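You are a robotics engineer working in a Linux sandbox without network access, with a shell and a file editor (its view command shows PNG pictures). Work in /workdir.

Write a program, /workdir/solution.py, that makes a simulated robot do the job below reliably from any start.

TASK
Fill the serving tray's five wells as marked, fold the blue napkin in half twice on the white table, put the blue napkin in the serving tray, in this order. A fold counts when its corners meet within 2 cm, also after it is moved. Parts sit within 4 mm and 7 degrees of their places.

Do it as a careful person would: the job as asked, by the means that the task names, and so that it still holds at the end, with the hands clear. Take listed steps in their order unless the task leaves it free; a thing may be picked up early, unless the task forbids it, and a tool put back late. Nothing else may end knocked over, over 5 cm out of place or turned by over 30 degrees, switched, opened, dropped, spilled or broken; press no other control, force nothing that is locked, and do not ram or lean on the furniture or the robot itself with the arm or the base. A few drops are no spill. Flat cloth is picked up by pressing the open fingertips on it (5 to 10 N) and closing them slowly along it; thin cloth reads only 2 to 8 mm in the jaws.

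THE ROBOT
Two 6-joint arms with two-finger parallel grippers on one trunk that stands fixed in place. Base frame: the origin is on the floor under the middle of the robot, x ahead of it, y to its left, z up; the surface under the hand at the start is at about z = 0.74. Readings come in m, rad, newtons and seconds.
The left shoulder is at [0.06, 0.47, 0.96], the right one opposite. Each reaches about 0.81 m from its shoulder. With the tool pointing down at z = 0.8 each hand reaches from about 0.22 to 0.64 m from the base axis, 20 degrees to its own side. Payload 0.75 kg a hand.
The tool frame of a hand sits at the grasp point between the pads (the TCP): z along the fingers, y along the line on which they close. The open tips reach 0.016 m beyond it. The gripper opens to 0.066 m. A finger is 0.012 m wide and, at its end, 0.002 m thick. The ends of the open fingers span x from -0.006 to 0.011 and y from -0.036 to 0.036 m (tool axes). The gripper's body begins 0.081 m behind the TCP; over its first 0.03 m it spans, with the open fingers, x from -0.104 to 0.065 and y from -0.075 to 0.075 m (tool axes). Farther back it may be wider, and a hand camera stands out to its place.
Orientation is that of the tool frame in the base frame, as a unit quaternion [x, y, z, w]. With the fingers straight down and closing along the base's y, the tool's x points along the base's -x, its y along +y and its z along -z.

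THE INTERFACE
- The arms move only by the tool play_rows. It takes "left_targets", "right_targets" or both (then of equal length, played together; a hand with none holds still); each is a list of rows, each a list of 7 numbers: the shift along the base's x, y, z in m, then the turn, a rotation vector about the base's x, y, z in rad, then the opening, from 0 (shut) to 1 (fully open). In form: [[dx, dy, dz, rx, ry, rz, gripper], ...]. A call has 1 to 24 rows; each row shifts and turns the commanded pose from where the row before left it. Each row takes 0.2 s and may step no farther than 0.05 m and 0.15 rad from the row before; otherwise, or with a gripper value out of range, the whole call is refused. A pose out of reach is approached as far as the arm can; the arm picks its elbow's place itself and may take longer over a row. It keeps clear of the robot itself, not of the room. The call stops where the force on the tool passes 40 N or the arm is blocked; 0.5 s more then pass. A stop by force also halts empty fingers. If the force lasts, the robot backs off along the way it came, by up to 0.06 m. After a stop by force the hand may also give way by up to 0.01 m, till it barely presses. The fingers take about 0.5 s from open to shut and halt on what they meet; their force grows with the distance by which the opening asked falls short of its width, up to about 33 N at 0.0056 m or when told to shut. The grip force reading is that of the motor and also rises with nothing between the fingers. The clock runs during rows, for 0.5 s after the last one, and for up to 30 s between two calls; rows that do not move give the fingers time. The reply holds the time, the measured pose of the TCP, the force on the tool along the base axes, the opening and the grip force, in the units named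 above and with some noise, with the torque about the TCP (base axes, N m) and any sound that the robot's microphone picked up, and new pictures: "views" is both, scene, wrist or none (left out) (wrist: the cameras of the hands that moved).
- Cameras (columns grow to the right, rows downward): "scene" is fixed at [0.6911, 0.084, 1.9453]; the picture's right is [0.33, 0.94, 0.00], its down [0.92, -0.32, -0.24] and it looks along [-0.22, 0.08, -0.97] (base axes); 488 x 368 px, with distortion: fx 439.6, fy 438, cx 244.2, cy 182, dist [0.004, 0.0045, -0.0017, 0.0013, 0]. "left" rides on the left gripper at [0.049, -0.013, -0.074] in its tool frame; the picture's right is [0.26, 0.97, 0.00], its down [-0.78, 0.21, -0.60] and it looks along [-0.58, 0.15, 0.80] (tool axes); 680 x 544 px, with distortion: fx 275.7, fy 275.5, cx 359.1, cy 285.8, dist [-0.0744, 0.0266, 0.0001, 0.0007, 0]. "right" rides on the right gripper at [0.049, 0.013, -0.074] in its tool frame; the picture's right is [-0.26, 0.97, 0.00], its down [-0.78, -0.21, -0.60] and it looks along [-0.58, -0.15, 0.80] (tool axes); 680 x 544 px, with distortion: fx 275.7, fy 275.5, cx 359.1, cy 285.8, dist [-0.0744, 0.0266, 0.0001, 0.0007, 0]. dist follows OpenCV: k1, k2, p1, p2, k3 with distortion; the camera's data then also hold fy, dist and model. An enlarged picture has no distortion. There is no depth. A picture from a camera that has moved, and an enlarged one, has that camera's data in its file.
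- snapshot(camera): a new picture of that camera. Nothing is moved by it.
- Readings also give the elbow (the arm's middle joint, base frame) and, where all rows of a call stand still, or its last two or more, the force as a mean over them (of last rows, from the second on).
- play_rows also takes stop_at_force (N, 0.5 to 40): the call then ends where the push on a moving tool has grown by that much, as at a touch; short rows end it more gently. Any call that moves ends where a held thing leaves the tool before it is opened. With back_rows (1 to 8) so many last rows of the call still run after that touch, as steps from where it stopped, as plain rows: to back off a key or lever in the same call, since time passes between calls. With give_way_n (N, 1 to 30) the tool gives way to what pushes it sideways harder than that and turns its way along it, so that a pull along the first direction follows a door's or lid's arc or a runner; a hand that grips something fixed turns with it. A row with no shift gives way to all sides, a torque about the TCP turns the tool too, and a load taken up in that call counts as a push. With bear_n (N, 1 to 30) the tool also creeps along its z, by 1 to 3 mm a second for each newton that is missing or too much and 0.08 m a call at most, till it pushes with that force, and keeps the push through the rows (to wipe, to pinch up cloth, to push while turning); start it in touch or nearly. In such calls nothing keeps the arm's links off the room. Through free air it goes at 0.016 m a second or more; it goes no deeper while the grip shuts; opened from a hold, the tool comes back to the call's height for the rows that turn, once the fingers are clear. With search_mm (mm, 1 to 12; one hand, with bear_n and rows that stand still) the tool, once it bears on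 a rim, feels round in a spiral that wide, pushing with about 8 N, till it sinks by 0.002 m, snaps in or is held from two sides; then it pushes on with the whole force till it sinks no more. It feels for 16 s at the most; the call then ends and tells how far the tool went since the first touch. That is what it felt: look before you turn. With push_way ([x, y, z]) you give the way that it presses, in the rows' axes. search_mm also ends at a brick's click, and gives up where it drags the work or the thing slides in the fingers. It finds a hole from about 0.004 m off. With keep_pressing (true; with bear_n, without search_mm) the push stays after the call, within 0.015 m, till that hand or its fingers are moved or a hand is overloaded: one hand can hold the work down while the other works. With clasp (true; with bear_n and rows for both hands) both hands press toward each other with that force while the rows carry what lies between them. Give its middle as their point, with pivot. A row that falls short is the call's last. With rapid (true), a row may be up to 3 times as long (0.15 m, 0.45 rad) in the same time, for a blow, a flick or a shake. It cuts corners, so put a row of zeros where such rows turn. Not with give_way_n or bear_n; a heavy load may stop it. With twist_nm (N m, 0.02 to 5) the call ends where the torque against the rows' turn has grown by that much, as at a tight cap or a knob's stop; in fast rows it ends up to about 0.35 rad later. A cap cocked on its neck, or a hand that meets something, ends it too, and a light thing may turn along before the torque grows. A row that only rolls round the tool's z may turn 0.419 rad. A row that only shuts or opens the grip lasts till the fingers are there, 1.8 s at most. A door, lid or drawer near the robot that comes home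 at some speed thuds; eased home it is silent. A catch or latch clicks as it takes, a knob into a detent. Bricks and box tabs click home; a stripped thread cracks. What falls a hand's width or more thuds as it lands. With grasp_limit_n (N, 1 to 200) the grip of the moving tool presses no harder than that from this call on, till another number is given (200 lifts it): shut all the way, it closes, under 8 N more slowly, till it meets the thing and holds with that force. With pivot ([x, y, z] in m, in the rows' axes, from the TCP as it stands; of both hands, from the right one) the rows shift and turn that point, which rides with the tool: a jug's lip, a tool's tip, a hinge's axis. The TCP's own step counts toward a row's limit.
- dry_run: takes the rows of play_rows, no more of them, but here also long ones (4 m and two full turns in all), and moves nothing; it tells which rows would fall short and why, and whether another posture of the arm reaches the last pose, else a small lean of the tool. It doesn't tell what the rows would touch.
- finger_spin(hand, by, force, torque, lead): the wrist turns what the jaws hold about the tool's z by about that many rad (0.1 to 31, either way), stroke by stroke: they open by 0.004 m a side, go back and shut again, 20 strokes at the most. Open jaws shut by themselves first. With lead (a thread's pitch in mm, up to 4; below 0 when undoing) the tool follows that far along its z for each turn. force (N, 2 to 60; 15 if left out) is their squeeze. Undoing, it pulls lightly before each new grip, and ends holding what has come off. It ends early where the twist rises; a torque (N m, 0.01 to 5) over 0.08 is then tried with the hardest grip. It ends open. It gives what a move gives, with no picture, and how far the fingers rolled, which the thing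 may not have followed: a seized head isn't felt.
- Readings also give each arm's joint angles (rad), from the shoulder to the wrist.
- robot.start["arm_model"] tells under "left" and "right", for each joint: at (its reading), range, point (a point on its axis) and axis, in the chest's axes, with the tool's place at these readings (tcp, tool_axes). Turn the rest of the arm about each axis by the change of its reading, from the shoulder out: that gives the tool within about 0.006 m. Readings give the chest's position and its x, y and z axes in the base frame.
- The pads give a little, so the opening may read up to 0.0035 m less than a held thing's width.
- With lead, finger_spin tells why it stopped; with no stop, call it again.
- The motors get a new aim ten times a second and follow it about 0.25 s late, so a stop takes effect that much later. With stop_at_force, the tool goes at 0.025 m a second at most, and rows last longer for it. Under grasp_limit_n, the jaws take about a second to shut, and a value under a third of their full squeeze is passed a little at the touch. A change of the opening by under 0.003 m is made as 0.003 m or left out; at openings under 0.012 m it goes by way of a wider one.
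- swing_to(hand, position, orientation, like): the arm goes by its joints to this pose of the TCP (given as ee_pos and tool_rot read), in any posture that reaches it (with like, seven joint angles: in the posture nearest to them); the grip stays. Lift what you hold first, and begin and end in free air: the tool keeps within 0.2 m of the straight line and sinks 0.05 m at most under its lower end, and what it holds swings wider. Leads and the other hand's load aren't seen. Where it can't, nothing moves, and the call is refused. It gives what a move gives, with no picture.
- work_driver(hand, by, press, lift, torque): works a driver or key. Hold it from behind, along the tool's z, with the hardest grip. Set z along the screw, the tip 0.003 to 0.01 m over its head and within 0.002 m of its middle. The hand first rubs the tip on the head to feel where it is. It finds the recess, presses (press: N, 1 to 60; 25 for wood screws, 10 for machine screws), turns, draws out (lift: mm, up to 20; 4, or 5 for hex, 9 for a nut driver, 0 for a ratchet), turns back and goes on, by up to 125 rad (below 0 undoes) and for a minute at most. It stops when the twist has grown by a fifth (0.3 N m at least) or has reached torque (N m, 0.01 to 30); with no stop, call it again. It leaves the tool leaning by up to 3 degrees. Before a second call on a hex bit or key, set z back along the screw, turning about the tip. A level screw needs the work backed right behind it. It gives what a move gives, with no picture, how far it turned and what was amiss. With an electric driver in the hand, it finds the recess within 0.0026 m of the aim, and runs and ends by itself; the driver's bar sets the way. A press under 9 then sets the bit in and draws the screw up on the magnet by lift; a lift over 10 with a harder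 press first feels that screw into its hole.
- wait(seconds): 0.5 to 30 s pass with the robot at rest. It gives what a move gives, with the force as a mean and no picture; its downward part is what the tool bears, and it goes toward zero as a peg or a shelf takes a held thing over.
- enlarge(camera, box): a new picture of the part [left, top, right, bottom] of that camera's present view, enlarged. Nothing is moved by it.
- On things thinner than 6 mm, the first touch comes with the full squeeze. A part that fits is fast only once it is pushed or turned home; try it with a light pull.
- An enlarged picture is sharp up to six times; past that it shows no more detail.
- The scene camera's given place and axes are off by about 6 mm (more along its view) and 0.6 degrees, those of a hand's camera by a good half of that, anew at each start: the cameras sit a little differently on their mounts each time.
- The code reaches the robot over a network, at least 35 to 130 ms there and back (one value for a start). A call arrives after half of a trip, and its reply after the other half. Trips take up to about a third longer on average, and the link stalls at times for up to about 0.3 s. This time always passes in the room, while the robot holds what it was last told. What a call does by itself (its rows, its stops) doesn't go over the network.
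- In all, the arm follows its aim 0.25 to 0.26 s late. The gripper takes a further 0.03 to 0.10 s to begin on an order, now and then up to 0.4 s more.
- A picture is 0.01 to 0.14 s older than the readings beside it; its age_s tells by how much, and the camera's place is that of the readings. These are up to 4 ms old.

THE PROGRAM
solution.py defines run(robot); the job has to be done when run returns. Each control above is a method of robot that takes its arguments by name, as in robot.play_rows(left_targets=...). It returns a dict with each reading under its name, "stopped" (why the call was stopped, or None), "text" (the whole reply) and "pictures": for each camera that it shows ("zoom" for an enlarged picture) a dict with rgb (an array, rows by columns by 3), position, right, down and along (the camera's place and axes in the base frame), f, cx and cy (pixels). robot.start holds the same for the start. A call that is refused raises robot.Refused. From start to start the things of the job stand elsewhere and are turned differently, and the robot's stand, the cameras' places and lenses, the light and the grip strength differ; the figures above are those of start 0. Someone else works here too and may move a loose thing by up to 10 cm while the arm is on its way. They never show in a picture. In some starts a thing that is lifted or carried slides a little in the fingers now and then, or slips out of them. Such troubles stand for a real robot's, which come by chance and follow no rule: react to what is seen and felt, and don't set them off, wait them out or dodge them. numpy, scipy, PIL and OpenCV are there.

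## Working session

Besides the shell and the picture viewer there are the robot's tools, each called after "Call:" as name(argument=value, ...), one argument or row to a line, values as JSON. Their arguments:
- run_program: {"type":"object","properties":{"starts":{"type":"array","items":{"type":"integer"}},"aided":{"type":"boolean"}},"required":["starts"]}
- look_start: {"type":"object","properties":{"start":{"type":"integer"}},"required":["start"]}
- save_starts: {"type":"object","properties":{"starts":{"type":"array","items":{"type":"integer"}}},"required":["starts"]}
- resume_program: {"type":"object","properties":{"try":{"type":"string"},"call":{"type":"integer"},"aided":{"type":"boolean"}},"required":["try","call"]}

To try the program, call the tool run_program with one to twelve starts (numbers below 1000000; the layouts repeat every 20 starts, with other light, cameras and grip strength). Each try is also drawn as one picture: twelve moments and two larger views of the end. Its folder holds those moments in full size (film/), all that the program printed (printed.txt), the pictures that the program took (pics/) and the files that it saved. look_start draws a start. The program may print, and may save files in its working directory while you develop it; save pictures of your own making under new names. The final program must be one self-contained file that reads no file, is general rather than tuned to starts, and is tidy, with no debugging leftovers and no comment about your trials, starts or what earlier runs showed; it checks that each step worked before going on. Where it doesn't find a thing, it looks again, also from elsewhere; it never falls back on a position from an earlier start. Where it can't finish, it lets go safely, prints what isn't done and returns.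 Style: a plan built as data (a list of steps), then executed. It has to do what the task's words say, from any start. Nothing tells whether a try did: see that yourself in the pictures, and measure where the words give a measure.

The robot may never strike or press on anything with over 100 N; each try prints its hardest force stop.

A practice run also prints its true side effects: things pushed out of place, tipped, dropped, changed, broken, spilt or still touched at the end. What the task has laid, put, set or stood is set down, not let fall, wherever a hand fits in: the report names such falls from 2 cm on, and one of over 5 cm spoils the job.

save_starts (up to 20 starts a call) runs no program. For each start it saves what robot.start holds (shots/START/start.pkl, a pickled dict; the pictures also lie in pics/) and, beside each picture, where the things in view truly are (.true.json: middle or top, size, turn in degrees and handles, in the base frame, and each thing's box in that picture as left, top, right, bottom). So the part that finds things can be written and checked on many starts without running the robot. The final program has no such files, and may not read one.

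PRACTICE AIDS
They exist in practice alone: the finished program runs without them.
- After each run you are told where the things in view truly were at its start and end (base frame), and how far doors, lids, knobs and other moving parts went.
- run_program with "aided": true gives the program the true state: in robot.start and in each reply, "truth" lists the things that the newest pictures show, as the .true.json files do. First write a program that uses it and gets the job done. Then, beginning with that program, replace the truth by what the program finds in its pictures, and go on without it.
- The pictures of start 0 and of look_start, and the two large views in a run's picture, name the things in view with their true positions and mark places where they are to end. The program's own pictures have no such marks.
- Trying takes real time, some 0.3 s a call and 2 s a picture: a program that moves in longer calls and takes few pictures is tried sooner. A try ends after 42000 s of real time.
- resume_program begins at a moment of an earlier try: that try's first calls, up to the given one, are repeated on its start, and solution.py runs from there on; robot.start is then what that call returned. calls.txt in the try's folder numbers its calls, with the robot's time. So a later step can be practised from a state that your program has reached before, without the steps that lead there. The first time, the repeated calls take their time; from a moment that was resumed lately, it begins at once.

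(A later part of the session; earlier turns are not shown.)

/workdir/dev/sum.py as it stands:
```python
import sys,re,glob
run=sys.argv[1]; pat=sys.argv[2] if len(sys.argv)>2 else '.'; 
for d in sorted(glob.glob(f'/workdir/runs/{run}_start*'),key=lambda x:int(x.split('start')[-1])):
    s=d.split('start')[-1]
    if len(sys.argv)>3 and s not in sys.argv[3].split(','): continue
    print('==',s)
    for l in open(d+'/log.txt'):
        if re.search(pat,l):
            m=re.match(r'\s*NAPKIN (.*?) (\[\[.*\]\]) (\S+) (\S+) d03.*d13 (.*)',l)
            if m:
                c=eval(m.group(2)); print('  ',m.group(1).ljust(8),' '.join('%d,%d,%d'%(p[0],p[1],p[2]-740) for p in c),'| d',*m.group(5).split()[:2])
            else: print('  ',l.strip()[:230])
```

Call:
run_program(
  starts=[0,1,3,4,6,7,9,10,14,17,18,19],
  aided=true,
)

```text
start 0: the program ran to its end; ended at 351 s after 168 calls; force stops 0; side effects: none; picture: runs/037_start0/film.png
truly, at the start (base frame, m): serving tray middle [0.568, 0.34, 0.756], turned 86.0 degrees; juice glass middle [0.585, 0.424, 0.786], turned 86.0 degrees; green dip pot middle [0.676, 0.372, 0.769], turned 86.0 degrees; yellow butter pot middle [0.668, 0.272, 0.767], turned 86.0 degrees; white salt shaker middle [0.571, 0.245, 0.773], turned 86.0 degrees; black pepper shaker middle [0.578, 0.329, 0.773], turned 86.0 degrees; blue napkin middle [0.445, -0.02, 0.74], its own corners [[0.261, 0.169, 0.741], [0.259, -0.194, 0.741], [0.62, -0.203, 0.741], [0.622, 0.161, 0.741]], 100% lying open; white table top [0.52, 0.13, 0.74], turned -90.0 degrees; serving tray top [0.61, 0.337, 0.746], turned 86.0 degrees
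truly, at the end (base frame, m): serving tray middle [0.568, 0.34, 0.756], turned 86.0 degrees; juice glass middle [0.585, 0.424, 0.786], turned 86.0 degrees; green dip pot middle [0.676, 0.372, 0.769], turned 86.0 degrees; yellow butter pot middle [0.668, 0.272, 0.767], turned 86.0 degrees; white salt shaker middle [0.571, 0.245, 0.773], turned 86.0 degrees; black pepper shaker middle [0.578, 0.329, 0.773], turned 86.0 degrees; blue napkin middle [0.419, 0.031, 0.744], its own corners [[0.506, -0.059, 0.741], [0.471, -0.067, 0.741], [0.491, -0.064, 0.741], [0.479, -0.079, 0.741]], 27% lying open; white table top [0.52, 0.13, 0.74], turned -90.0 degrees; serving tray top [0.61, 0.337, 0.746], turned 86.0 degrees; yellow screw cap middle [0.28, -0.493, 0.757], turned 0.0 degrees; red screw cap middle [0.28, -0.428, 0.757], turned 0.0 degrees; blue screw cap middle [0.28, -0.558, 0.757], turned 0.0 degrees; white dripper middle [0.355, -0.501, 0.76], turned 0.0 degrees; white dripper middle [0.355, -0.453, 0.76], turned 0.0 degrees; white dripper middle [0.355, -0.549, 0.76], turned 0.0 degrees; dripper stand middle [0.355, -0.525, 0.748], turned -90.0 degrees

start 1: the program ran to its end; ended at 162 s after 76 calls; force stops 0; side effects: tt napkin is still touched; picture: runs/037_start1/film.png
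truly, at the start (base frame, m): serving tray middle [0.503, 0.396, 0.756], turned -98.0 degrees; juice glass middle [0.481, 0.313, 0.786], turned -98.0 degrees; green dip pot middle [0.393, 0.371, 0.769], turned -98.0 degrees; yellow butter pot middle [0.407, 0.47, 0.767], turned -98.0 degrees; white salt shaker middle [0.506, 0.492, 0.773], turned -98.0 degrees; black pepper shaker middle [0.494, 0.407, 0.773], turned -98.0 degrees; blue napkin middle [0.485, -0.081, 0.74], its own corners [[0.329, 0.131, 0.741], [0.28, -0.227, 0.741], [0.633, -0.286, 0.741], [0.685, 0.074, 0.741]], 100% lying open; white table top [0.52, 0.13, 0.74], turned -90.0 degrees; serving tray top [0.462, 0.402, 0.746], turned -98.0 degrees
truly, at the end (base frame, m): serving tray middle [0.503, 0.396, 0.756], turned -98.0 degrees; juice glass middle [0.481, 0.313, 0.786], turned -98.0 degrees; green dip pot middle [0.393, 0.371, 0.769], turned -98.0 degrees; yellow butter pot middle [0.407, 0.47, 0.767], turned -98.0 degrees; white salt shaker middle [0.506, 0.492, 0.773], turned -98.0 degrees; black pepper shaker middle [0.494, 0.407, 0.773], turned -98.0 degrees; blue napkin middle [0.434, -0.082, 0.742], its own corners [[0.526, 0.09, 0.761], [0.509, -0.258, 0.741], [0.509, -0.262, 0.741], [0.518, 0.082, 0.765]], 50% lying open; white table top [0.52, 0.13, 0.74], turned -90.0 degrees; serving tray top [0.462, 0.402, 0.746], turned -98.0 degrees

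start 3: the program ran to its end; ended at 347 s after 168 calls; force stops 0; side effects: none; picture: runs/037_start3/film.png
truly, at the start (base frame, m): serving tray middle [0.558, 0.372, 0.756], turned -77.0 degrees; juice glass middle [0.567, 0.287, 0.786], turned -77.0 degrees; green dip pot middle [0.464, 0.31, 0.769], turned -77.0 degrees; yellow butter pot middle [0.442, 0.408, 0.767], turned -77.0 degrees; white salt shaker middle [0.527, 0.463, 0.773], turned -77.0 degrees; black pepper shaker middle [0.546, 0.38, 0.773], turned -77.0 degrees; blue napkin middle [0.495, -0.02, 0.74], its own corners [[0.311, 0.169, 0.741], [0.309, -0.194, 0.741], [0.67, -0.203, 0.741], [0.672, 0.161, 0.741]], 100% lying open; white table top [0.57, 0.13, 0.74], turned -90.0 degrees; serving tray top [0.517, 0.363, 0.746], turned -77.0 degrees
truly, at the end (base frame, m): serving tray middle [0.558, 0.372, 0.756], turned -77.0 degrees; juice glass middle [0.567, 0.287, 0.786], turned -77.0 degrees; green dip pot middle [0.464, 0.31, 0.769], turned -77.0 degrees; yellow butter pot middle [0.442, 0.408, 0.767], turned -77.0 degrees; white salt shaker middle [0.527, 0.463, 0.773], turned -77.0 degrees; black pepper shaker middle [0.546, 0.38, 0.773], turned -77.0 degrees; blue napkin middle [0.44, 0.025, 0.744], its own corners [[0.53, -0.054, 0.741], [0.5, -0.087, 0.741], [0.498, -0.089, 0.741], [0.498, -0.071, 0.743]], 28% lying open; white table top [0.57, 0.13, 0.74], turned -90.0 degrees; serving tray top [0.517, 0.363, 0.746], turned -77.0 degrees; yellow screw cap middle [0.33, -0.493, 0.757], turned 0.0 degrees; red screw cap middle [0.33, -0.428, 0.757], turned 0.0 degrees; blue screw cap middle [0.33, -0.558, 0.757], turned 0.0 degrees; white dripper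 middle [0.405, -0.501, 0.76], turned 0.0 degrees; white dripper middle [0.405, -0.453, 0.76], turned 0.0 degrees; green screw cap middle [0.33, -0.623, 0.757], turned 0.0 degrees; white dripper middle [0.405, -0.549, 0.76], turned 0.0 degrees

start 4: the program ran to its end; ended at 146 s after 69 calls; force stops 1, the hardest at 40 N; side effects: tt napkin is still touched; picture: runs/037_start4/film.png
truly, at the start (base frame, m): serving tray middle [0.465, 0.354, 0.756], turned -94.0 degrees; juice glass middle [0.45, 0.27, 0.786], turned -94.0 degrees; green dip pot middle [0.358, 0.321, 0.769], turned -94.0 degrees; yellow butter pot middle [0.364, 0.421, 0.767], turned -94.0 degrees; white salt shaker middle [0.461, 0.45, 0.773], turned -94.0 degrees; black pepper shaker middle [0.456, 0.365, 0.773], turned -94.0 degrees; blue napkin middle [0.477, -0.009, 0.74], its own corners [[0.269, 0.152, 0.741], [0.318, -0.206, 0.741], [0.675, -0.165, 0.741], [0.626, 0.194, 0.741]], 100% lying open; white table top [0.57, 0.13, 0.74], turned -90.0 degrees; serving tray top [0.424, 0.357, 0.746], turned -94.0 degrees
truly, at the end (base frame, m): serving tray middle [0.465, 0.354, 0.756], turned -94.0 degrees; juice glass middle [0.45, 0.27, 0.786], turned -94.0 degrees; green dip pot middle [0.358, 0.321, 0.769], turned -94.0 degrees; yellow butter pot middle [0.364, 0.421, 0.767], turned -94.0 degrees; white salt shaker middle [0.461, 0.45, 0.773], turned -94.0 degrees; black pepper shaker middle [0.456, 0.365, 0.773], turned -94.0 degrees; blue napkin middle [0.412, -0.12, 0.743], its own corners [[0.468, 0.045, 0.761], [0.506, -0.287, 0.741], [0.506, -0.292, 0.742], [0.465, 0.031, 0.783]], 48% lying open; white table top [0.57, 0.13, 0.74],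 turned -90.0 degrees; serving tray top [0.424, 0.357, 0.746], turned -94.0 degrees; red screw cap middle [0.33, -0.428, 0.757], turned 0.0 degrees; white dripper middle [0.405, -0.453, 0.76], turned 0.0 degrees; yellow screw cap middle [0.33, -0.493, 0.757], turned 0.0 degrees; white dripper middle [0.405, -0.501, 0.76], turned 0.0 degrees

start 6: the program ran to its end; ended at 380 s after 184 calls; force stops 0; side effects: none; picture: runs/037_start6/film.png
truly, at the start (base frame, m): serving tray middle [0.495, 0.377, 0.756], turned -93.0 degrees; juice glass middle [0.481, 0.293, 0.786], turned -93.0 degrees; green dip pot middle [0.388, 0.342, 0.769], turned -93.0 degrees; yellow butter pot middle [0.392, 0.442, 0.767], turned -93.0 degrees; white salt shaker middle [0.489, 0.472, 0.773], turned -93.0 degrees; black pepper shaker middle [0.485, 0.387, 0.773], turned -93.0 degrees; blue napkin middle [0.468, 0.057, 0.741], its own corners [[0.271, 0.231, 0.741], [0.298, -0.131, 0.741], [0.656, -0.11, 0.741], [0.628, 0.22, 0.777]], 100% lying open; white table top [0.52, 0.18, 0.74], turned -90.0 degrees; serving tray top [0.453, 0.379, 0.746], turned -93.0 degrees; red screw cap middle [0.28, -0.378, 0.757], turned 0.0 degrees
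truly, at the end (base frame, m): serving tray middle [0.495, 0.377, 0.756], turned -93.0 degrees; juice glass middle [0.481, 0.293, 0.786], turned -93.0 degrees; green dip pot middle [0.388, 0.342, 0.769], turned -93.0 degrees; yellow butter pot middle [0.392, 0.442, 0.767], turned -93.0 degrees; white salt shaker middle [0.489, 0.472, 0.773], turned -93.0 degrees; black pepper shaker middle [0.485, 0.387, 0.773], turned -93.0 degrees; blue napkin middle [0.401, 0.013, 0.744], its own corners [[0.522, -0.003, 0.741], [0.475, -0.087, 0.741], [0.503, -0.072, 0.741], [0.493, -0.061, 0.743]], 31% lying open; white table top [0.52, 0.18, 0.74], turned -90.0 degrees; serving tray top [0.453, 0.379, 0.746], turned -93.0 degrees; blue screw cap middle [0.28, -0.508, 0.757], turned 0.0 degrees; yellow screw cap middle [0.28, -0.443, 0.757], turned 0.0 degrees; green screw cap middle [0.28, -0.573, 0.757], turned 0.0 degrees; white dripper middle [0.355, -0.499, 0.76], turned 0.0 degrees; white dripper middle [0.355, -0.451, 0.76], turned 0.0 degrees; white dripper middle [0.355, -0.547, 0.76], turned 0.0 degrees; red screw cap middle [0.28, -0.378, 0.757], turned 0.0 degrees

start 7: the program ran to its end; ended at 161 s after 76 calls; force stops 0; side effects: tt napkin is still touched; picture: runs/037_start7/film.png
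truly, at the start (base frame, m): serving tray middle [0.461, 0.385, 0.756], turned 177.0 degrees; juice glass middle [0.377, 0.399, 0.786], turned 177.0 degrees; green dip pot middle [0.427, 0.492, 0.769], turned 177.0 degrees; yellow butter pot middle [0.526, 0.487, 0.767], turned 177.0 degrees; white salt shaker middle [0.557, 0.39, 0.773], turned 177.0 degrees; black pepper shaker middle [0.472, 0.394, 0.773], turned 177.0 degrees; blue napkin middle [0.481, -0.078, 0.74], its own corners [[0.306, 0.119, 0.741], [0.288, -0.244, 0.741], [0.647, -0.268, 0.741], [0.665, 0.094, 0.741]], 100% lying open; white table top [0.57, 0.13, 0.74], turned -90.0 degrees; serving tray top [0.463, 0.426, 0.746], turned 177.0 degrees
truly, at the end (base frame, m): serving tray middle [0.461, 0.385, 0.756], turned 177.0 degrees; juice glass middle [0.377, 0.399, 0.786], turned 177.0 degrees; green dip pot middle [0.427, 0.492, 0.769], turned 177.0 degrees; yellow butter pot middle [0.526, 0.487, 0.767], turned 177.0 degrees; white salt shaker middle [0.557, 0.39, 0.773], turned 177.0 degrees; black pepper shaker middle [0.472, 0.394, 0.773], turned 177.0 degrees; blue napkin middle [0.437, -0.095, 0.742], its own corners [[0.522, 0.088, 0.756], [0.524, -0.27, 0.741], [0.523, -0.272, 0.742], [0.511, 0.083, 0.757]], 52% lying open; white table top [0.57, 0.13, 0.74], turned -90.0 degrees

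start 9: the program ran to its end; ended at 365 s after 176 calls; force stops 0; side effects: none; picture: runs/037_start9/film.png
truly, at the start (base frame, m): serving tray middle [0.446, 0.347, 0.756], turned -91.0 degrees; juice glass middle [0.434, 0.262, 0.786], turned -91.0 degrees; green dip pot middle [0.34, 0.309, 0.769], turned -91.0 degrees; yellow butter pot middle [0.342, 0.409, 0.767], turned -91.0 degrees; white salt shaker middle [0.438, 0.442, 0.773], turned -91.0 degrees; black pepper shaker middle [0.436, 0.357, 0.773], turned -91.0 degrees; blue napkin middle [0.462, -0.107, 0.74], its own corners [[0.293, 0.095, 0.741], [0.264, -0.267, 0.741], [0.623, -0.302, 0.741], [0.651, 0.06, 0.741]], 100% lying open; white table top [0.52, 0.08, 0.74], turned -90.0 degrees; serving tray top [0.405, 0.348, 0.746], turned -91.0 degrees
truly, at the end (base frame, m): serving tray middle [0.446, 0.347, 0.756], turned -91.0 degrees; juice glass middle [0.434, 0.262, 0.786], turned -91.0 degrees; green dip pot middle [0.34, 0.309, 0.769], turned -91.0 degrees; yellow butter pot middle [0.342, 0.409, 0.767], turned -91.0 degrees; white salt shaker middle [0.438, 0.442, 0.773], turned -91.0 degrees; black pepper shaker middle [0.436, 0.357, 0.773], turned -91.0 degrees; blue napkin middle [0.429, 0.028, 0.744], its own corners [[0.526, -0.047, 0.741], [0.501, -0.066, 0.741], [0.501, -0.07, 0.742], [0.488, -0.082, 0.741]], 28% lying open; white table top [0.52, 0.08, 0.74], turned -90.0 degrees; serving tray top [0.405, 0.348, 0.746], turned -91.0 degrees; red screw cap middle [0.28, -0.478, 0.757], turned 0.0 degrees; yellow screw cap middle [0.28, -0.543, 0.757], turned 0.0 degrees; white dripper middle [0.355, -0.503, 0.76], turned 0.0 degrees; blue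 screw cap middle [0.28, -0.608, 0.757], turned 0.0 degrees; white dripper middle [0.355, -0.551, 0.76], turned 0.0 degrees; white dripper middle [0.355, -0.599, 0.76], turned 0.0 degrees; dripper stand middle [0.355, -0.575, 0.748], turned -90.0 degrees

start 10: the program ran to its end; ended at 34 s after 14 calls; force stops 0; side effects: tt napkin is still touched; picture: runs/037_start10/film.png
truly, at the start (base frame, m): serving tray middle [0.608, 0.373, 0.756], turned -12.0 degrees; juice glass middle [0.69, 0.347, 0.786], turned -12.0 degrees; green dip pot middle [0.627, 0.263, 0.769], turned -12.0 degrees; yellow butter pot middle [0.529, 0.283, 0.767], turned -12.0 degrees; white salt shaker middle [0.513, 0.383, 0.773], turned -12.0 degrees; black pepper shaker middle [0.597, 0.366, 0.773], turned -12.0 degrees; blue napkin middle [0.506, -0.069, 0.74], its own corners [[0.336, 0.132, 0.741], [0.309, -0.229, 0.741], [0.667, -0.263, 0.741], [0.695, 0.099, 0.741]], 100% lying open; white table top [0.57, 0.13, 0.74], turned -90.0 degrees; serving tray top [0.6, 0.333, 0.746], turned -12.0 degrees
truly, at the end (base frame, m): serving tray middle [0.608, 0.373, 0.756], turned -12.0 degrees; juice glass middle [0.69, 0.347, 0.786], turned -12.0 degrees; green dip pot middle [0.627, 0.263, 0.769], turned -12.0 degrees; yellow butter pot middle [0.529, 0.283, 0.767], turned -12.0 degrees; white salt shaker middle [0.513, 0.383, 0.773], turned -12.0 degrees; black pepper shaker middle [0.597, 0.366, 0.773], turned -12.0 degrees; blue napkin middle [0.551, -0.193, 0.787], its own corners [[0.363, -0.1, 0.741], [0.599, -0.301, 0.766], [0.541, -0.326, 0.768], [0.679, -0.046, 0.741]], 50% lying open; white table top [0.57, 0.13, 0.74], turned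 -90.0 degrees; serving tray top [0.6, 0.333, 0.746], turned -12.0 degrees; white dripper middle [0.405, -0.453, 0.76], turned 0.0 degrees; sauce caddy middle [0.525, -0.535, 0.758], turned -90.0 degrees; white dripper middle [0.405, -0.501, 0.76], turned 0.0 degrees; red screw cap middle [0.33, -0.428, 0.757], turned 0.0 degrees; dripper stand middle [0.405, -0.525, 0.748], turned -90.0 degrees; sauce caddy leaflet middle [0.744, -0.585, 0.873], turned -90.0 degrees; white dripper middle [0.405, -0.549, 0.76], turned 0.0 degrees

start 14: the program ran to its end; ended at 147 s after 71 calls; force stops 0; side effects: none; picture: runs/037_start14/film.png
truly, at the start (base frame, m): serving tray middle [0.528, 0.38, 0.756], turned -174.0 degrees; juice glass middle [0.442, 0.38, 0.786], turned -174.0 degrees; green dip pot middle [0.476, 0.48, 0.769], turned -174.0 degrees; yellow butter pot middle [0.576, 0.491, 0.767], turned -174.0 degrees; white salt shaker middle [0.621, 0.4, 0.773], turned -174.0 degrees; black pepper shaker middle [0.537, 0.391, 0.773], turned -174.0 degrees; blue napkin middle [0.434, -0.046, 0.74], its own corners [[0.232, 0.123, 0.741], [0.268, -0.239, 0.741], [0.627, -0.209, 0.741], [0.59, 0.152, 0.741]], 100% lying open; white table top [0.52, 0.13, 0.74], turned -90.0 degrees; serving tray top [0.523, 0.421, 0.746], turned -174.0 degrees
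truly, at the end (base frame, m): serving tray middle [0.528, 0.38, 0.756], turned -174.0 degrees; juice glass middle [0.442, 0.38, 0.786], turned -174.0 degrees; green dip pot middle [0.476, 0.48, 0.769], turned -174.0 degrees; yellow butter pot middle [0.576, 0.491, 0.767], turned -174.0 degrees; white salt shaker middle [0.621, 0.4, 0.773], turned -174.0 degrees; black pepper shaker middle [0.537, 0.391, 0.773], turned -174.0 degrees; blue napkin middle [0.418, -0.012, 0.744], its own corners [[0.53, -0.087, 0.741], [0.517, -0.064, 0.741], [0.517, -0.066, 0.741], [0.517, -0.091, 0.741]], 27% lying open; white table top [0.52, 0.13, 0.74], turned -90.0 degrees; serving tray top [0.523, 0.421, 0.746], turned -174.0 degrees; yellow screw cap middle [0.28, -0.493, 0.757], turned 0.0 degrees; red screw cap middle [0.28, -0.428, 0.757], turned 0.0 degrees; blue screw cap middle [0.28, -0.558, 0.757], turned 0.0 degrees; white dripper middle [0.355, -0.501, 0.76], turned 0.0 degrees; white dripper middle [0.355, -0.453, 0.76], turned 0.0 degrees; white dripper middle [0.355, -0.549, 0.76], turned 0.0 degrees; dripper stand middle [0.355, -0.525, 0.748], turned -90.0 degrees

start 17: the program ran to its end; ended at 176 s after 84 calls; force stops 0; side effects: tt napkin is still touched; picture: runs/037_start17/film.png
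truly, at the start (base frame, m): serving tray middle [0.561, 0.351, 0.756], turned 78.0 degrees; juice glass middle [0.588, 0.432, 0.786], turned 78.0 degrees; green dip pot middle [0.672, 0.369, 0.769], turned 78.0 degrees; yellow butter pot middle [0.652, 0.271, 0.767], turned 78.0 degrees; white salt shaker middle [0.552, 0.256, 0.773], turned 78.0 degrees; black pepper shaker middle [0.569, 0.339, 0.773], turned 78.0 degrees; blue napkin middle [0.495, -0.02, 0.74], its own corners [[0.311, 0.169, 0.741], [0.309, -0.194, 0.741], [0.67, -0.203, 0.741], [0.672, 0.161, 0.741]], 100% lying open; white table top [0.57, 0.13, 0.74], turned -90.0 degrees; serving tray top [0.602, 0.343, 0.746], turned 78.0 degrees
truly, at the end (base frame, m): serving tray middle [0.561, 0.351, 0.756], turned 78.0 degrees; juice glass middle [0.588, 0.432, 0.786], turned 78.0 degrees; green dip pot middle [0.672, 0.369, 0.769], turned 78.0 degrees; yellow butter pot middle [0.652, 0.271, 0.767], turned 78.0 degrees; white salt shaker middle [0.552, 0.256, 0.773], turned 78.0 degrees; black pepper shaker middle [0.569, 0.339, 0.773], turned 78.0 degrees; blue napkin middle [0.432, -0.1, 0.742], its own corners [[0.52, 0.073, 0.751], [0.502, -0.282, 0.741], [0.534, -0.269, 0.741], [0.506, 0.08, 0.764]], 53% lying open; white table top [0.57, 0.13, 0.74], turned -90.0 degrees; serving tray top [0.602, 0.343, 0.746], turned 78.0 degrees

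start 18: the program ran to its end; ended at 367 s after 179 calls; force stops 0; side effects: none; picture: runs/037_start18/film.png
truly, at the start (base frame, m): serving tray middle [0.462, 0.382, 0.756], turned -13.0 degrees; juice glass middle [0.543, 0.354, 0.786], turned -13.0 degrees; green dip pot middle [0.478, 0.271, 0.769], turned -13.0 degrees; yellow butter pot middle [0.381, 0.293, 0.767], turned -13.0 degrees; white salt shaker middle [0.367, 0.393, 0.773], turned -13.0 degrees; black pepper shaker middle [0.45, 0.374, 0.773], turned -13.0 degrees; blue napkin middle [0.491, -0.081, 0.74], its own corners [[0.293, 0.093, 0.741], [0.32, -0.269, 0.741], [0.679, -0.249, 0.741], [0.652, 0.113, 0.741]], 100% lying open; white table top [0.57, 0.13, 0.74], turned -90.0 degrees; serving tray top [0.453, 0.342, 0.746], turned -13.0 degrees
truly, at the end (base frame, m): serving tray middle [0.462, 0.382, 0.756], turned -13.0 degrees; juice glass middle [0.543, 0.354, 0.786], turned -13.0 degrees; green dip pot middle [0.478, 0.271, 0.769], turned -13.0 degrees; yellow butter pot middle [0.381, 0.293, 0.767], turned -13.0 degrees; white salt shaker middle [0.367, 0.393, 0.773], turned -13.0 degrees; black pepper shaker middle [0.45, 0.374, 0.773], turned -13.0 degrees; blue napkin middle [0.418, -0.008, 0.744], its own corners [[0.502, -0.103, 0.741], [0.483, -0.107, 0.741], [0.481, -0.109, 0.741], [0.475, -0.117, 0.742]], 27% lying open; white table top [0.57, 0.13, 0.74], turned -90.0 degrees; serving tray top [0.453, 0.342, 0.746], turned -13.0 degrees; yellow screw cap middle [0.33, -0.493, 0.757], turned 0.0 degrees; blue screw cap middle [0.33, -0.558, 0.757], turned 0.0 degrees; red screw cap middle [0.33, -0.428, 0.757], turned 0.0 degrees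; green screw cap middle [0.33, -0.623, 0.757], turned 0.0 degrees; white dripper middle [0.405, -0.501, 0.76], turned 0.0 degrees; white dripper middle [0.405, -0.549, 0.76], turned 0.0 degrees; dripper stand middle [0.405, -0.525, 0.748], turned -90.0 degrees

start 19: the program ran to its end; ended at 167 s after 76 calls; force stops 0; side effects: tt napkin is still touched; picture: runs/037_start19/film.png
truly, at the start (base frame, m): serving tray middle [0.567, 0.369, 0.756], turned 71.0 degrees; juice glass middle [0.604, 0.446, 0.786], turned 71.0 degrees; green dip pot middle [0.679, 0.372, 0.769], turned 71.0 degrees; yellow butter pot middle [0.646, 0.278, 0.767], turned 71.0 degrees; white salt shaker middle [0.545, 0.276, 0.773], turned 71.0 degrees; black pepper shaker middle [0.573, 0.356, 0.773], turned 71.0 degrees; blue napkin middle [0.527, -0.059, 0.74], its own corners [[0.355, 0.141, 0.741], [0.331, -0.221, 0.741], [0.69, -0.252, 0.741], [0.714, 0.11, 0.741]], 100% lying open; white table top [0.57, 0.13, 0.74], turned -90.0 degrees; serving tray top [0.606, 0.356, 0.746], turned 71.0 degrees
truly, at the end (base frame, m): serving tray middle [0.567, 0.369, 0.756], turned 71.0 degrees; juice glass middle [0.604, 0.446, 0.786], turned 71.0 degrees; green dip pot middle [0.679, 0.372, 0.769], turned 71.0 degrees; yellow butter pot middle [0.646, 0.278, 0.767], turned 71.0 degrees; white salt shaker middle [0.545, 0.276, 0.773], turned 71.0 degrees; black pepper shaker middle [0.573, 0.356, 0.773], turned 71.0 degrees; blue napkin middle [0.436, -0.089, 0.742], its own corners [[0.532, 0.081, 0.761], [0.507, -0.268, 0.741], [0.507, -0.272, 0.741], [0.525, 0.075, 0.761]], 50% lying open; white table top [0.57, 0.13, 0.74], turned -90.0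 degrees; serving tray top [0.606, 0.356, 0.746], turned 71.0 degrees
```

```bash
cd /workdir; python3 dev/sum.py 037 'TROUBLE|CRASH|TRIAL|DRAGBACK|WIDTH|test lift|SPREAD|Error' | sed 's/top 0\.//; s/call //' | cut -c1-200 | grep -v "closed left" 
```

```text
== 0
   closed right [1.6 2.4 2.9] [ 0.2 -0.3  0.6] WIDTH 2.7
   SPREAD fold1 370 [[18, 361, 1], [-10, -2, 1], [10, 2, 1], [-4, 368, 1]] at [504, -341] 769 0.51
   closed right [-0.9 11.2  3.4] [ 1.3 -0.4  0.4] WIDTH 1.5
   test lift 1.5
   SPREAD left off 26 [[17, -4, 3], [-9, -4, 1], [9, 4, 1], [2, -18, 1]] at [512, -102] 765 0.27
   TRIAL 3 0 w 8.4 6.1 was [[17, -4], [1, -18]] [[3, 7], [-2, 0]] [[4, 8], [0, 0]] [[4, 7], [-1, 0]] 766 71
   DRAGBACK [[0, 0], [0, 0], [0, 0], [0, 0]] moved [504, -132, 741]
   TRIAL 3 1 w 2.7 2.7 was [[21, 3], [1, -18]] [[0, -1], [0, 0]] [[0, 0], [0, 0]] [[0, -2], [-2, 0]] 769 96
   TRIAL prog 0 w 3.0 2.7 was [[21, 4], [2, -18]] [[1, 3], [-2, 2]] [[1, 4], [-1, 3]] [[0, 4], [-3, 3]] 767 107
   DRAGBACK [[1, 0], [0, -1], [0, 1], [0, 1]] moved [475, -118, 741]
   TRIAL prog 1 w 3.4 2.3 was [[21, 9], [0, -15]] [[0, 1], [1, 0]] [[1, 1], [0, 0]] [[1, 0], [0, 0]] 768 132
   DRAGBACK [[0, 0], [0, 0], [0, 0], [0, 0]] moved [463, -151, 741]
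   TRIAL 9 0 w 3.0 3.0 was [[22, 10], [1, -15]] [[1, 1], [-1, 1]] [[1, 2], [0, 2]] [[1, 0], [-1, 1]] 768 152
   TRIAL 9 1 w 3.0 3.0 was [[22, 11], [1, -14]] [[0, -1], [0, 0]] [[0, 0], [0, 0]] [[1, 0], [0, 0]] 768 168
== 1
   closed right [2.3 1.2 3.1] [ 0.1 -0.4  0.4] WIDTH 1.8
   SPREAD fold1 372 [[3, 370, 1], [0, 3, 1], [0, -3, 1], [-7, 365, 2]] at [527, -289] 763 0.52
   closed right [-5.4 16.2  4.7] [ 1.6 -0.9  1.6] WIDTH 0.0
   closed right [-4.4 16.5  4.7] [ 1.5 -1.5  1.7] WIDTH 0.0
   closed right [-5.3 17.5  4. ] [ 1.7 -1.   1.5] WIDTH 0.0
   closed right [-4.5 16.3  4.5] [ 1.4 -1.4  1.3] WIDTH 0.0
   closed right [-5.1 17.1  4.5] [ 1.6 -1.   2.1] WIDTH 0.0
   TROUBLE the napkin's closed corner is not caught
== 3
   closed right [2.2 2.5 2.5] [ 0.3 -0.4 -0.1] WIDTH 1.8
   SPREAD fold1 370 [[4, 368, 1], [1, 2, 1], [-1, -2, 1], [-13, 364, 2]] at [520, -324] 758 0.52
   closed right [-1.1 12.2  4.8] [ 1.3 -0.4  0.8] WIDTH 1.8
   test lift 1.8
   SPREAD left off 10 [[4, -1, 2], [1, 1, 1], [-1, -1, 1], [-6, -2, 2]] at [549, -89] 764 0.26
   TRIAL prog 0 w 8.7 8.3 was [[4, -1], [-6, -2]] [[1, -1], [0, -1]] [[3, 3], [2, 2]] [[2, 3], [1, 3]] 766 71
   DRAGBACK [[0, 0], [0, 0], [0, 0], [0, 0]] moved [564, -112, 741]
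   TRIAL prog 1 w 4.1 3.2 was [[6, 1], [-5, 1]] [[0, -1], [0, 0]] [[0, 0], [-1, 1]] [[1, 3], [0, 5]] 768 96
   TRIAL 9 0 w 2.8 2.8 was [[7, 5], [-6, 6]] [[0, 4], [0, 4]] [[1, 5], [0, 4]] [[2, 4], [1, 4]] 773 107
   DRAGBACK [[0, 0], [0, 0], [0, 0], [-1, 0]] moved [527, -120, 741]
   TRIAL 9 1 w 3.9 2.3 was [[9, 9], [-6, 9]] [[0, -1], [1, -1]] [[1, 5], [1, 2]] [[2, 3], [1, 2]] 771 132
   TRIAL 3 0 w 8.3 8.0 was [[10, 14], [-6, 11]] [[1, 3], [1, 2]] [[5, 13], [1, 2]] [[5, 11], [1, 2]] 77 143
   DRAGBACK [[0, 0], [0, 0], [0, 0], [0, 0]] moved [510, -128, 741]
   TRIAL 3 1 w 3.9 2.3 was [[15, 25], [-5, 13]] [[1, -1], [1, -1]] [[10, 14], [2, 2]] [[13, 12], [3, 4]] 776 168
== 4
   closed right [-0.5 -1.8  1.5] [-0.6  0.  -0.1] WIDTH 2.0
   SPREAD fold1 370 [[6, 367, 1], [-1, 3, 1], [1, -3, 2], [-6, 364, 2]] at [527, -278] 76 0.52
   closed right [-1.4 18.   4.5] [ 2.4 -1.9  0.8] WIDTH 0.0
   closed right [-0.2 17.6  4.2] [ 2.3 -2.1  0.9] WIDTH 0.0
   closed right [-0.9 17.5  4.1] [ 1.7 -2.3  1.4] WIDTH 1.1
   test lift 1.1
   TROUBLE an arm was stopped on its way (stopped in row 9 (right hand): the force on the tool passed its limit at 40 N (the readings are from after the stop); the commanded pose is now the measured o
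== 6
   closed right [-1.1 -1.1  2.4] [-0.2 -0.  -0.2] WIDTH 1.9
   SPREAD fold1 375 [[18, 358, 1], [-15, -6, 1], [15, 6, 1], [-7, 369, 1]] at [521, -285] 76 0.52
   closed right [-0.9 11.2  1.9] [ 0.9 -0.5  0.6] WIDTH 2.0
   test lift 2.0
   SPREAD left off 46 [[23, 19, 5], [-16, -6, 1], [16, 6, 1], [5, 1, 2]] at [528, -81] 76 0.29
   DRAGBACK [[-5, 5], [2, -3], [-2, 3], [0, 2]] moved [519, -143, 741]
   TRIAL 9 0 w 7.8 7.3 was [[22, 21], [6, 2]] [[1, 3], [1, 0]] [[3, 8], [3, 3]] [[4, 6], [1, 4]] 759 96
   TRIAL 9 1 w 8.8 8.3 was [[22, 30], [6, 7]] [[1, 0], [-1, 0]] [[2, 3], [0, 0]] [[3, 6], [-1, 2]] 763 112
   TRIAL 3 0 w 3.6 2.7 was [[24, 37], [5, 9]] [[-1, 4], [0, 1]] [[-1, 9], [1, 3]] [[1, 9], [1, 3]] 769 123
   DRAGBACK [[-2, -1], [1, 0], [-1, 0], [-1, 0]] moved [507, -124, 741]
   TRIAL 3 1 w 3.4 2.7 was [[28, 42], [7, 11]] [[-1, -5], [-1, -2]] [[0, 2], [0, 0]] [[2, 2], [-1, 2]] 771 148
   DRAGBACK [[-2, -1], [0, 0], [0, 0], [0, 0]] moved [507, -157, 741]
   TRIAL prog 0 w 3.6 2.7 was [[28, 44], [5, 13]] [[-1, 13], [0, 1]] [[12, 11], [2, 2]] [[16, 16], [2, 2]] 77 168
   TRIAL prog 1 w 4.9 2.4 was [[37, 64], [6, 15]] [[4, 4], [0, -1]] [[2, 11], [1, 2]] [[4, 9], [0, 3]] 768 184
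== 7
   closed right [2.5 3.6 3.7] [ 0.2 -0.6  0.3] WIDTH 2.0
   SPREAD fold1 370 [[6, 369, 1], [0, 1, 1], [0, -1, 2], [-6, 365, 2]] at [524, -283] 762 0.51
   closed right [-18.   27.    3.3] [ 2.1 -0.7  2.9] WIDTH 0.0
   closed right [-2.8 17.7  4.5] [ 1.9 -1.1  1.3] WIDTH 0.0
   closed right [-21.6  30.1   3.8] [ 2.2 -1.1  3.6] WIDTH 0.0
   closed right [-3.7 17.3  4.7] [ 1.7 -1.5  1.6] WIDTH 0.0
   closed right [-22.5  32.2   4. ] [ 2.6 -0.9  3.7] WIDTH 0.0
   TROUBLE the napkin's closed corner is not caught
== 9
   closed right [-0.4 -2.4  2.3] [-0.2  0.2 -0.3] WIDTH 4.0
   SPREAD fold1 369 [[6, 367, 1], [0, 2, 1], [0, -2, 2], [-11, 365, 2]] at [526, -312] 76 0.52
   closed right [-0.6 12.8  3.1] [ 1.1 -0.9  1. ] WIDTH 0.0
   closed right [ 0.3 12.   3.1] [ 1.3 -0.8  0.7] WIDTH 2.2
   test lift 2.2
   SPREAD left off 32 [[3, -28, 1], [0, 2, 1], [0, -2, 2], [-7, -29, 1]] at [522, -65] 766 0.27
   TRIAL 3 0 w 7.7 7.7 was [[3, -28], [-7, -29]] [[-1, 0], [-2, 0]] [[1, 14], [-4, 1]] [[3, 15], [-5, 2]] 769 79
   DRAGBACK [[0, 0], [0, 0], [0, 0], [1, -1]] moved [513, -108, 741]
   TRIAL 3 1 w 7.4 6.8 was [[6, -13], [-10, -28]] [[-1, -1], [-1, 2]] [[3, 11], [-2, 2]] [[3, 12], [-3, 2]] 769 104
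   TRIAL prog 0 w 7.7 2.5 was [[9, -1], [-11, -26]] [[6, 6], [-3, 3]] [[10, 18], [0, 6]] [[11, 17], [-1, 8]] 774 115
   DRAGBACK [[0, 0], [0, 0], [0, 0], [0, 0]] moved [504, -110, 741]
   TRIAL prog 1 w 7.1 2.5 was [[20, 16], [-12, -19]] [[0, -6], [-1, 0]] [[0, 5], [0, 2]] [[0, 6], [-1, 5]] 771 140
   DRAGBACK [[1, 1], [0, 0], [0, 0], [0, 0]] moved [502, -148, 741]
   TRIAL 9 0 w 2.8 2.8 was [[20, 23], [-12, -15]] [[3, 2], [0, 0]] [[2, 3], [0, 0]] [[3, 0], [0, 0]] 774 160
   TRIAL 9 1 w 3.1 2.5 was [[21, 25], [-11, -16]] [[0, -1], [0, 0]] [[1, 0], [0, 0]] [[1, -1], [0, 0]] 77 176
== 10
   closed right [2.2 1.7 3.4] [ 0.1 -0.3  0.3] WIDTH 2.4
   TROUBLE the napkin has slipped out of the fingers
== 14
   closed right [ 1.  -0.1  3.4] [-0.2 -0.4  0.9] WIDTH 1.9
   SPREAD fold1 368 [[8, 367, 1], [1, 1, 1], [-1, -1, 1], [-10, 364, 2]] at [517, -311] 76 0.51
   closed right [-0.2 12.2  4.5] [ 1.3 -0.9  1.1] WIDTH 1.5
   test lift 0.0
   closed right [-1.9 13.1  4.4] [ 1.2 -0.7  0.6] WIDTH 1.9
   test lift 1.9
   SPREAD left off 27 [[11, -23, 1], [0, 1, 1], [0, -1, 1], [-2, -26, 1]] at [514, -74] 766 0.27
   TROUBLE the corners of the second fold do not meet
== 17
   closed right [-1.8  0.9  2. ] [-0.2 -0.  -0.1] WIDTH 2.0
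   SPREAD fold1 376 [[21, 357, 1], [-17, -5, 1], [17, 5, 1], [4, 370, 2]] at [544, -281] 76 0.54
   closed right [-5.5 15.2  3.9] [ 1.4 -0.7  1.4] WIDTH 0.0
   closed right [-22.   27.3   2.8] [ 1.6 -0.8  3.5] WIDTH 0.0
   closed right [-4.6 16.5  3.7] [ 1.5 -0.7  1.6] WIDTH 0.0
   closed right [-6.2 17.2  4. ] [ 1.4 -0.8  1.8] WIDTH 0.0
   closed right [-23.7  28.9   3.1] [ 1.8 -0.4  3.6] WIDTH 0.0
   TROUBLE the napkin's closed corner is not caught
== 18
   closed right [0.2 0.5 3.3] [ 0.1 -0.4  0. ] WIDTH 1.8
   SPREAD fold1 368 [[7, 367, 1], [1, 1, 1], [-1, -1, 1], [-8, 362, 2]] at [540, -302] 759 0.52
   closed right [ 3.4 12.1  5. ] [ 1.4 -1.   0.8] WIDTH 0.0
   closed right [ 2.3 12.9  4.3] [ 1.4 -1.1  0.9] WIDTH 1.8
   test lift 1.8
   SPREAD left off 21 [[12, -17, 1], [1, 1, 1], [-1, -1, 1], [-2, -17, 1]] at [547, -69] 763 0.27
   TRIAL 9 0 w 10.1 8.6 was [[12, -17], [-2, -17]] [[-1, 1], [-1, 1]] [[0, 5], [0, 4]] [[0, 6], [-1, 5]] 759 82
   DRAGBACK [[1, 1], [0, 0], [0, 0], [0, 0]] moved [532, -113, 741]
   TRIAL 9 1 w 8.6 7.9 was [[12, -10], [-2, -12]] [[0, -1], [0, 1]] [[1, 5], [0, 0]] [[1, 4], [0, 1]] 762 107
   TRIAL 3 0 w 9.0 8.6 was [[14, -5], [-2, -11]] [[0, 1], [-1, 0]] [[3, 3], [0, 0]] [[3, 4], [-1, 0]] 762 118
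   DRAGBACK [[0, 0], [0, 0], [0, 0], [0, 0]] moved [523, -138, 741]
   TRIAL 3 1 w 2.5 2.5 was [[17, 0], [-3, -11]] [[0, -1], [0, 0]] [[0, -3], [-3, -1]] [[2, 1], [-3, 1]] 769 143
   TRIAL prog 0 w 4.0 2.9 was [[18, 4], [-4, -11]] [[2, 1], [0, 1]] [[2, 0], [0, 1]] [[1, 1], [0, 1]] 768 154
   DRAGBACK [[1, 0], [0, 0], [0, 0], [0, 0]] moved [486, -150, 741]
   TRIAL prog 1 w 4.3 3.2 was [[20, 6], [-4, -10]] [[0, -2], [0, 0]] [[1, 1], [0, 0]] [[0, 1], [-2, 1]] 772 179
== 19
   closed right [3.  1.9 2.7] [ 0.1 -0.9 -0. ] WIDTH 3.1
   SPREAD fold1 370 [[1, 367, 1], [0, 3, 1], [0, -3, 1], [-7, 362, 2]] at [526, -290] 762 0.52
   closed right [-1.  16.   4.8] [ 2.  -1.8  1. ] WIDTH 0.0
   closed right [-1.3 16.8  4.5] [ 1.6 -2.2  1.4] WIDTH 0.0
   closed right [-1.7 17.   4.6] [ 1.4 -1.9  1.3] WIDTH 0.0
   closed right [-1.7 16.1  4.5] [ 1.3 -2.1  1.7] WIDTH 0.0
   closed right [-1.8 15.1  4.2] [ 1.3 -1.8  1.3] WIDTH 0.0
   TROUBLE the napkin's closed corner is not caught
```

```bash
cd /workdir; for r in 033 036 037; do echo "# $r"; for s in 0 1 3 4 6 7 9 10 14 17 18 19; do f=runs/${r}_start$s/log.txt; echo -n "$s: "; awk '/STEP (fold the napkin in half again|fold_again)/{p=1} /SPREAD left off/{exit} p' $f | grep "pressed right\|closed right" | sed 's/ *pressed right/P/; s/ *closed right/C/; s/WIDTH/w/; s/  */ /g' | tr '\n' ' ' | cut -c1-260; echo; done; done; python3 dev/sum.py 037 'closed left' 0,3,9 | cut -c1-100
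```

```text
# 033
0: P [ 2.1 -0.4 3.3] [-0.7 -0. -0.1] C [-1.9 12.8 3.4] w 0.0 P [ 4.9 -1.9 3.4] [-0.5 0.2 -0.6] C [-0.3 11.9 3.5] w 2.3 

1: P [2.6 0.3 4.7] [-0.3 -0.4 0.5] C [-1.2 12.5 4.3] w 2.0 

3: P [2.5 0. 5.1] [-0.2 0.3 -0.1] C [-1.6 13.2 5. ] w 0.0 P [ 3.5 -0.2 4.8] [-0.4 0.2 -0.3] C [-1.7 11.8 4.6] w 1.8 

4: 
6: P [ 4. -1. 1.5] [-0.6 -0.1 0.1] C [-0.5 12.5 1.9] w 2.4 

7: P [2. 1. 4.5] [-0.7 -0.3 0.3] C [-1.5 13.9 4.6] w 1.6 

9: P [2.3 0.2 3.2] [-0.6 0. -0.2] C [-1.2 13.4 3.2] w 2.8 

10: P [0.2 1.1 3.6] [-0.5 -0.1 0.4] C [-1.8 13.6 4.1] w 3.4 

14: P [1.1 0.1 4.5] [-0.3 0.1 -0.1] C [-2.3 13.6 4.4] w 1.7 

17: P [-0.3 0.1 4.2] [-0.6 -0.1 0. ] C [-3. 13.1 4.4] w 0.0 P [ 3.5 -1.8 4.4] [-0.7 0.2 -0.4] C [-0.9 12.1 4.3] w 2.0 

18: P [3.1 1.3 4.3] [-0.5 0.1 0.1] C [-1. 13.9 4.4] w 1.8 

19: P [1.8 2.3 4.7] [-0.2 -0.1 0.4] C [ 0.4 14.4 5. ] w 0.0 P [ 5.5 -1.5 4.1] [-0.6 -0.2 -0.2] C [ 0.2 11.8 4.4] w 2.0 

# 036
0: P [0.9 1.3 3.3] [-0.1 -0. 0.4] C [3.1 6.7 4. ] w 0.0 P [0.9 1.1 3. ] [-0.2 -0.1 -0.3] C [3.7 7.3 4.1] w 0.0 P [0.4 0.9 3.3] [ 0.1 -0.2 -0.2] C [3.2 8. 4.1] w 2.3 

1: P [0.5 2.1 4.4] [ 0.2 0.1 -0. ] C [1.4 7.2 5. ] w 2.2 

3: P [ 2.8 -0.9 4.4] [-0. 0. -0.9] C [1.7 7.5 4.6] w 2.1 

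4: P [2.4 2.9 4.4] [ 0.7 -0.4 -0.2] C [ 5.6 10.3 4.4] w 1.7 

6: P [1.9 1.6 1.6] [ 0.1 -0.2 -0.1] C [3.1 7.3 2.7] w 1.7 

7: P [-0.7 0.7 3.8] [-0.3 0.2 0.1] C [2.3 9.2 4.6] w 0.0 P [ 4.8 -0.9 4. ] [ 0.3 0. -0.2] C [2.6 9. 4.8] w 2.0 

9: P [ 2.1 -2.1 3. ] [-0.3 -0. -0.6] C [1.9 7.8 3.2] w 2.8 

10: P [ 1.2 -1.1 3.4] [ 0.4 -0.1 -0.7] C [2.7 8. 4. ] w 0.0 P [ 4.4 -2.1 4.1] [-0.1 -0.2 -0.5] C [1.6 9.2 4.3] w 1.7 

14: P [ 1.3 -0.9 4.4] [-0.2 -0. -0.4] C [-2.9 14.3 4.7] w 1.7 

17: P [ 2.1 -2.1 3.7] [-0.3 0.2 -0.3] C [-1.6 11.4 4.2] w 2.0 

18: P [3.2 2. 4.9] [ 0.5 -0.2 0.1] C [-1.3 15.1 5. ] w 1.8 

19: P [0.7 1.3 4.9] [ 0. 0.1 -0.1] C [ 0.3 13.4 5. ] w 2.3 

# 037
0: P [2.5 0.8 2.2] [ 0.3 -0. -0.8] C [-0.9 11.2 3.4] [ 1.3 -0.4 0.4] w 1.5 

1: P [-0.4 0.9 3.7] [0. 0.2 0.1] C [-5.4 16.2 4.7] [ 1.6 -0.9 1.6] w 0.0 P [ 3.4 -1.6 4.1] [-0.4 -0.3 -0.2] C [-4.4 16.5 4.7] [ 1.5 -1.5 1.7] w 0.0 P [ 3.7 -1.6 3.4] [-0.2 0. -0.4] C [-5.3 17.5 4. ] [ 1.7 -1. 1.5] w 0.0 P [ 5.1 -2. 3.9] [-0.3 -0.3 -0.5] C [-4.5 1

3: P [ 2.3 -1.4 3.5] [-0.1 0.2 -0.6] C [-1.1 12.2 4.8] [ 1.3 -0.4 0.8] w 1.8 

4: P [2.8 1. 3.6] [ 0.3 -0.1 -0.7] C [-1.4 18. 4.5] [ 2.4 -1.9 0.8] w 0.0 P [ 6.8 -1.2 3.2] [ 0.3 -0.7 -0.9] C [-0.2 17.6 4.2] [ 2.3 -2.1 0.9] w 0.0 P [ 6.6 -0.7 3.4] [-0.1 -0.7 -0.5] C [-0.9 17.5 4.1] [ 1.7 -2.3 1.4] w 1.1 

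6: P [ 2.7 -1.5 0.5] [-0.1 -0.1 -0.4] C [-0.9 11.2 1.9] [ 0.9 -0.5 0.6] w 2.0 

7: P [-0.7 0.8 3.2] [ 0.2 -0.1 -0.3] C [-18. 27. 3.3] [ 2.1 -0.7 2.9] w 0.0 P [ 3.1 -1. 3.2] [-0.4 -0. -0.4] C [-2.8 17.7 4.5] [ 1.9 -1.1 1.3] w 0.0 P [ 3.2 -2. 3.8] [-0.4 -0. -0.5] C [-21.6 30.1 3.8] [ 2.2 -1.1 3.6] w 0.0 P [ 3.1 -1.2 3.6] [-0.1 -0.2 -0.1] C [-3

9: P [-0.2 0.1 1.5] [-0.2 0.2 0. ] C [-0.6 12.8 3.1] [ 1.1 -0.9 1. ] w 0.0 P [ 3.3 -1.9 1.5] [ 0.1 0.1 -0.4] C [ 0.3 12. 3.1] [ 1.3 -0.8 0.7] w 2.2 

10: 
14: P [-1.3 1.4 3.7] [ 0.1 0.1 -0. ] C [-0.2 12.2 4.5] [ 1.3 -0.9 1.1] w 1.5 P [ 2.3 -0.2 3.6] [-0.1 0.1 -0.4] C [-1.9 13.1 4.4] [ 1.2 -0.7 0.6] w 1.9 

17: P [-1.9 -0. 2.8] [-0.1 0.4 -0.3] C [-5.5 15.2 3.9] [ 1.4 -0.7 1.4] w 0.0 P [ 1.7 -1.6 3.2] [-0.3 0.1 -0.3] C [-22. 27.3 2.8] [ 1.6 -0.8 3.5] w 0.0 P [ 4.5 -3.2 3. ] [-0.1 0.3 -0.8] C [-4.6 16.5 3.7] [ 1.5 -0.7 1.6] w 0.0 P [ 3.4 -1.4 2.9] [ 0.4 -0. -0.4] C [-6

18: P [1.3 1.7 3.3] [0.2 0.4 0.1] C [ 3.4 12.1 5. ] [ 1.4 -1. 0.8] w 0.0 P [3.7 0.7 3.4] [ 0.3 -0.2 -0.2] C [ 2.3 12.9 4.3] [ 1.4 -1.1 0.9] w 1.8 

19: P [3.6 0.7 3.5] [ 0.6 -0.1 -0.4] C [-1. 16. 4.8] [ 2. -1.8 1. ] w 0.0 P [ 4.5 -0.9 3.6] [-0.3 -0.5 -0.1] C [-1.3 16.8 4.5] [ 1.6 -2.2 1.4] w 0.0 P [ 4.6 -1.2 3.8] [-0.8 -0.3 -0. ] C [-1.7 17. 4.6] [ 1.4 -1.9 1.3] w 0.0 P [ 4.2 -0.1 3.7] [-0.5 -0.4 0.4] C [-1.7

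== 0
   closed left [-0.4 -0.1  1.8] [ 0.  -0.2 -0.3] WIDTH 4.9
   closed left [2.4 3.2 5.3] [-0.  0.  0.] WIDTH 8.4
   closed left [7.6 4.3 4.5] [-0.2 -0.4  0.9] WIDTH 2.7
   closed left [3.5 6.1 4.6] [0.1 0.2 0.7] WIDTH 3.0
   closed left [3.3 6.2 3.7] [0.  0.5 0.7] WIDTH 3.4
   closed left [8.3 5.  4.3] [-0.2  0.1  0.8] WIDTH 3.0
   closed left [6.1 8.1 4.4] [0.2 0.1 0.6] WIDTH 3.0
== 3
   closed left [0.9 1.3 2.8] [-0.1 -0.2  0.4] WIDTH 1.8
   closed left [4.3 9.4 4.4] [0.6 0.5 0.8] WIDTH 8.7
   closed left [5.9 0.8 4.3] [-0.2 -0.9  0.7] WIDTH 4.1
   closed left [3.4 2.9 5.3] [ 0.1  0.  -0. ] WIDTH 2.8
   closed left [8.7 3.4 5.1] [-0.4 -0.7  0.4] WIDTH 3.9
   closed left [5.9 9.1 5.2] [0.5 0.8 0.3] WIDTH 8.3
   closed left [12.1  3.9 10.1] [-0.7 -0.9  0.9] WIDTH 3.9
== 9
   closed left [-0.5  0.2  3.1] [ 0.1 -0.  -0.2] WIDTH 1.9
   closed left [1.8 6.4 4.3] [ 0.5  0.1 -0.5] WIDTH 7.7
   closed left [8.  3.  5.7] [ 0.  -0.2  0.4] WIDTH 7.4
   closed left [5.2 6.9 5.3] [0.3 0.3 0.8] WIDTH 7.7
   closed left [3.7 6.6 4.9] [0.5 0.4 1.1] WIDTH 7.1
   closed left [4.2 0.2 5.8] [ 0.2 -0.4  0. ] WIDTH 2.8
   closed left [0.4 3.6 4.5] [0.1 0.4 0.2] WIDTH 3.1
```

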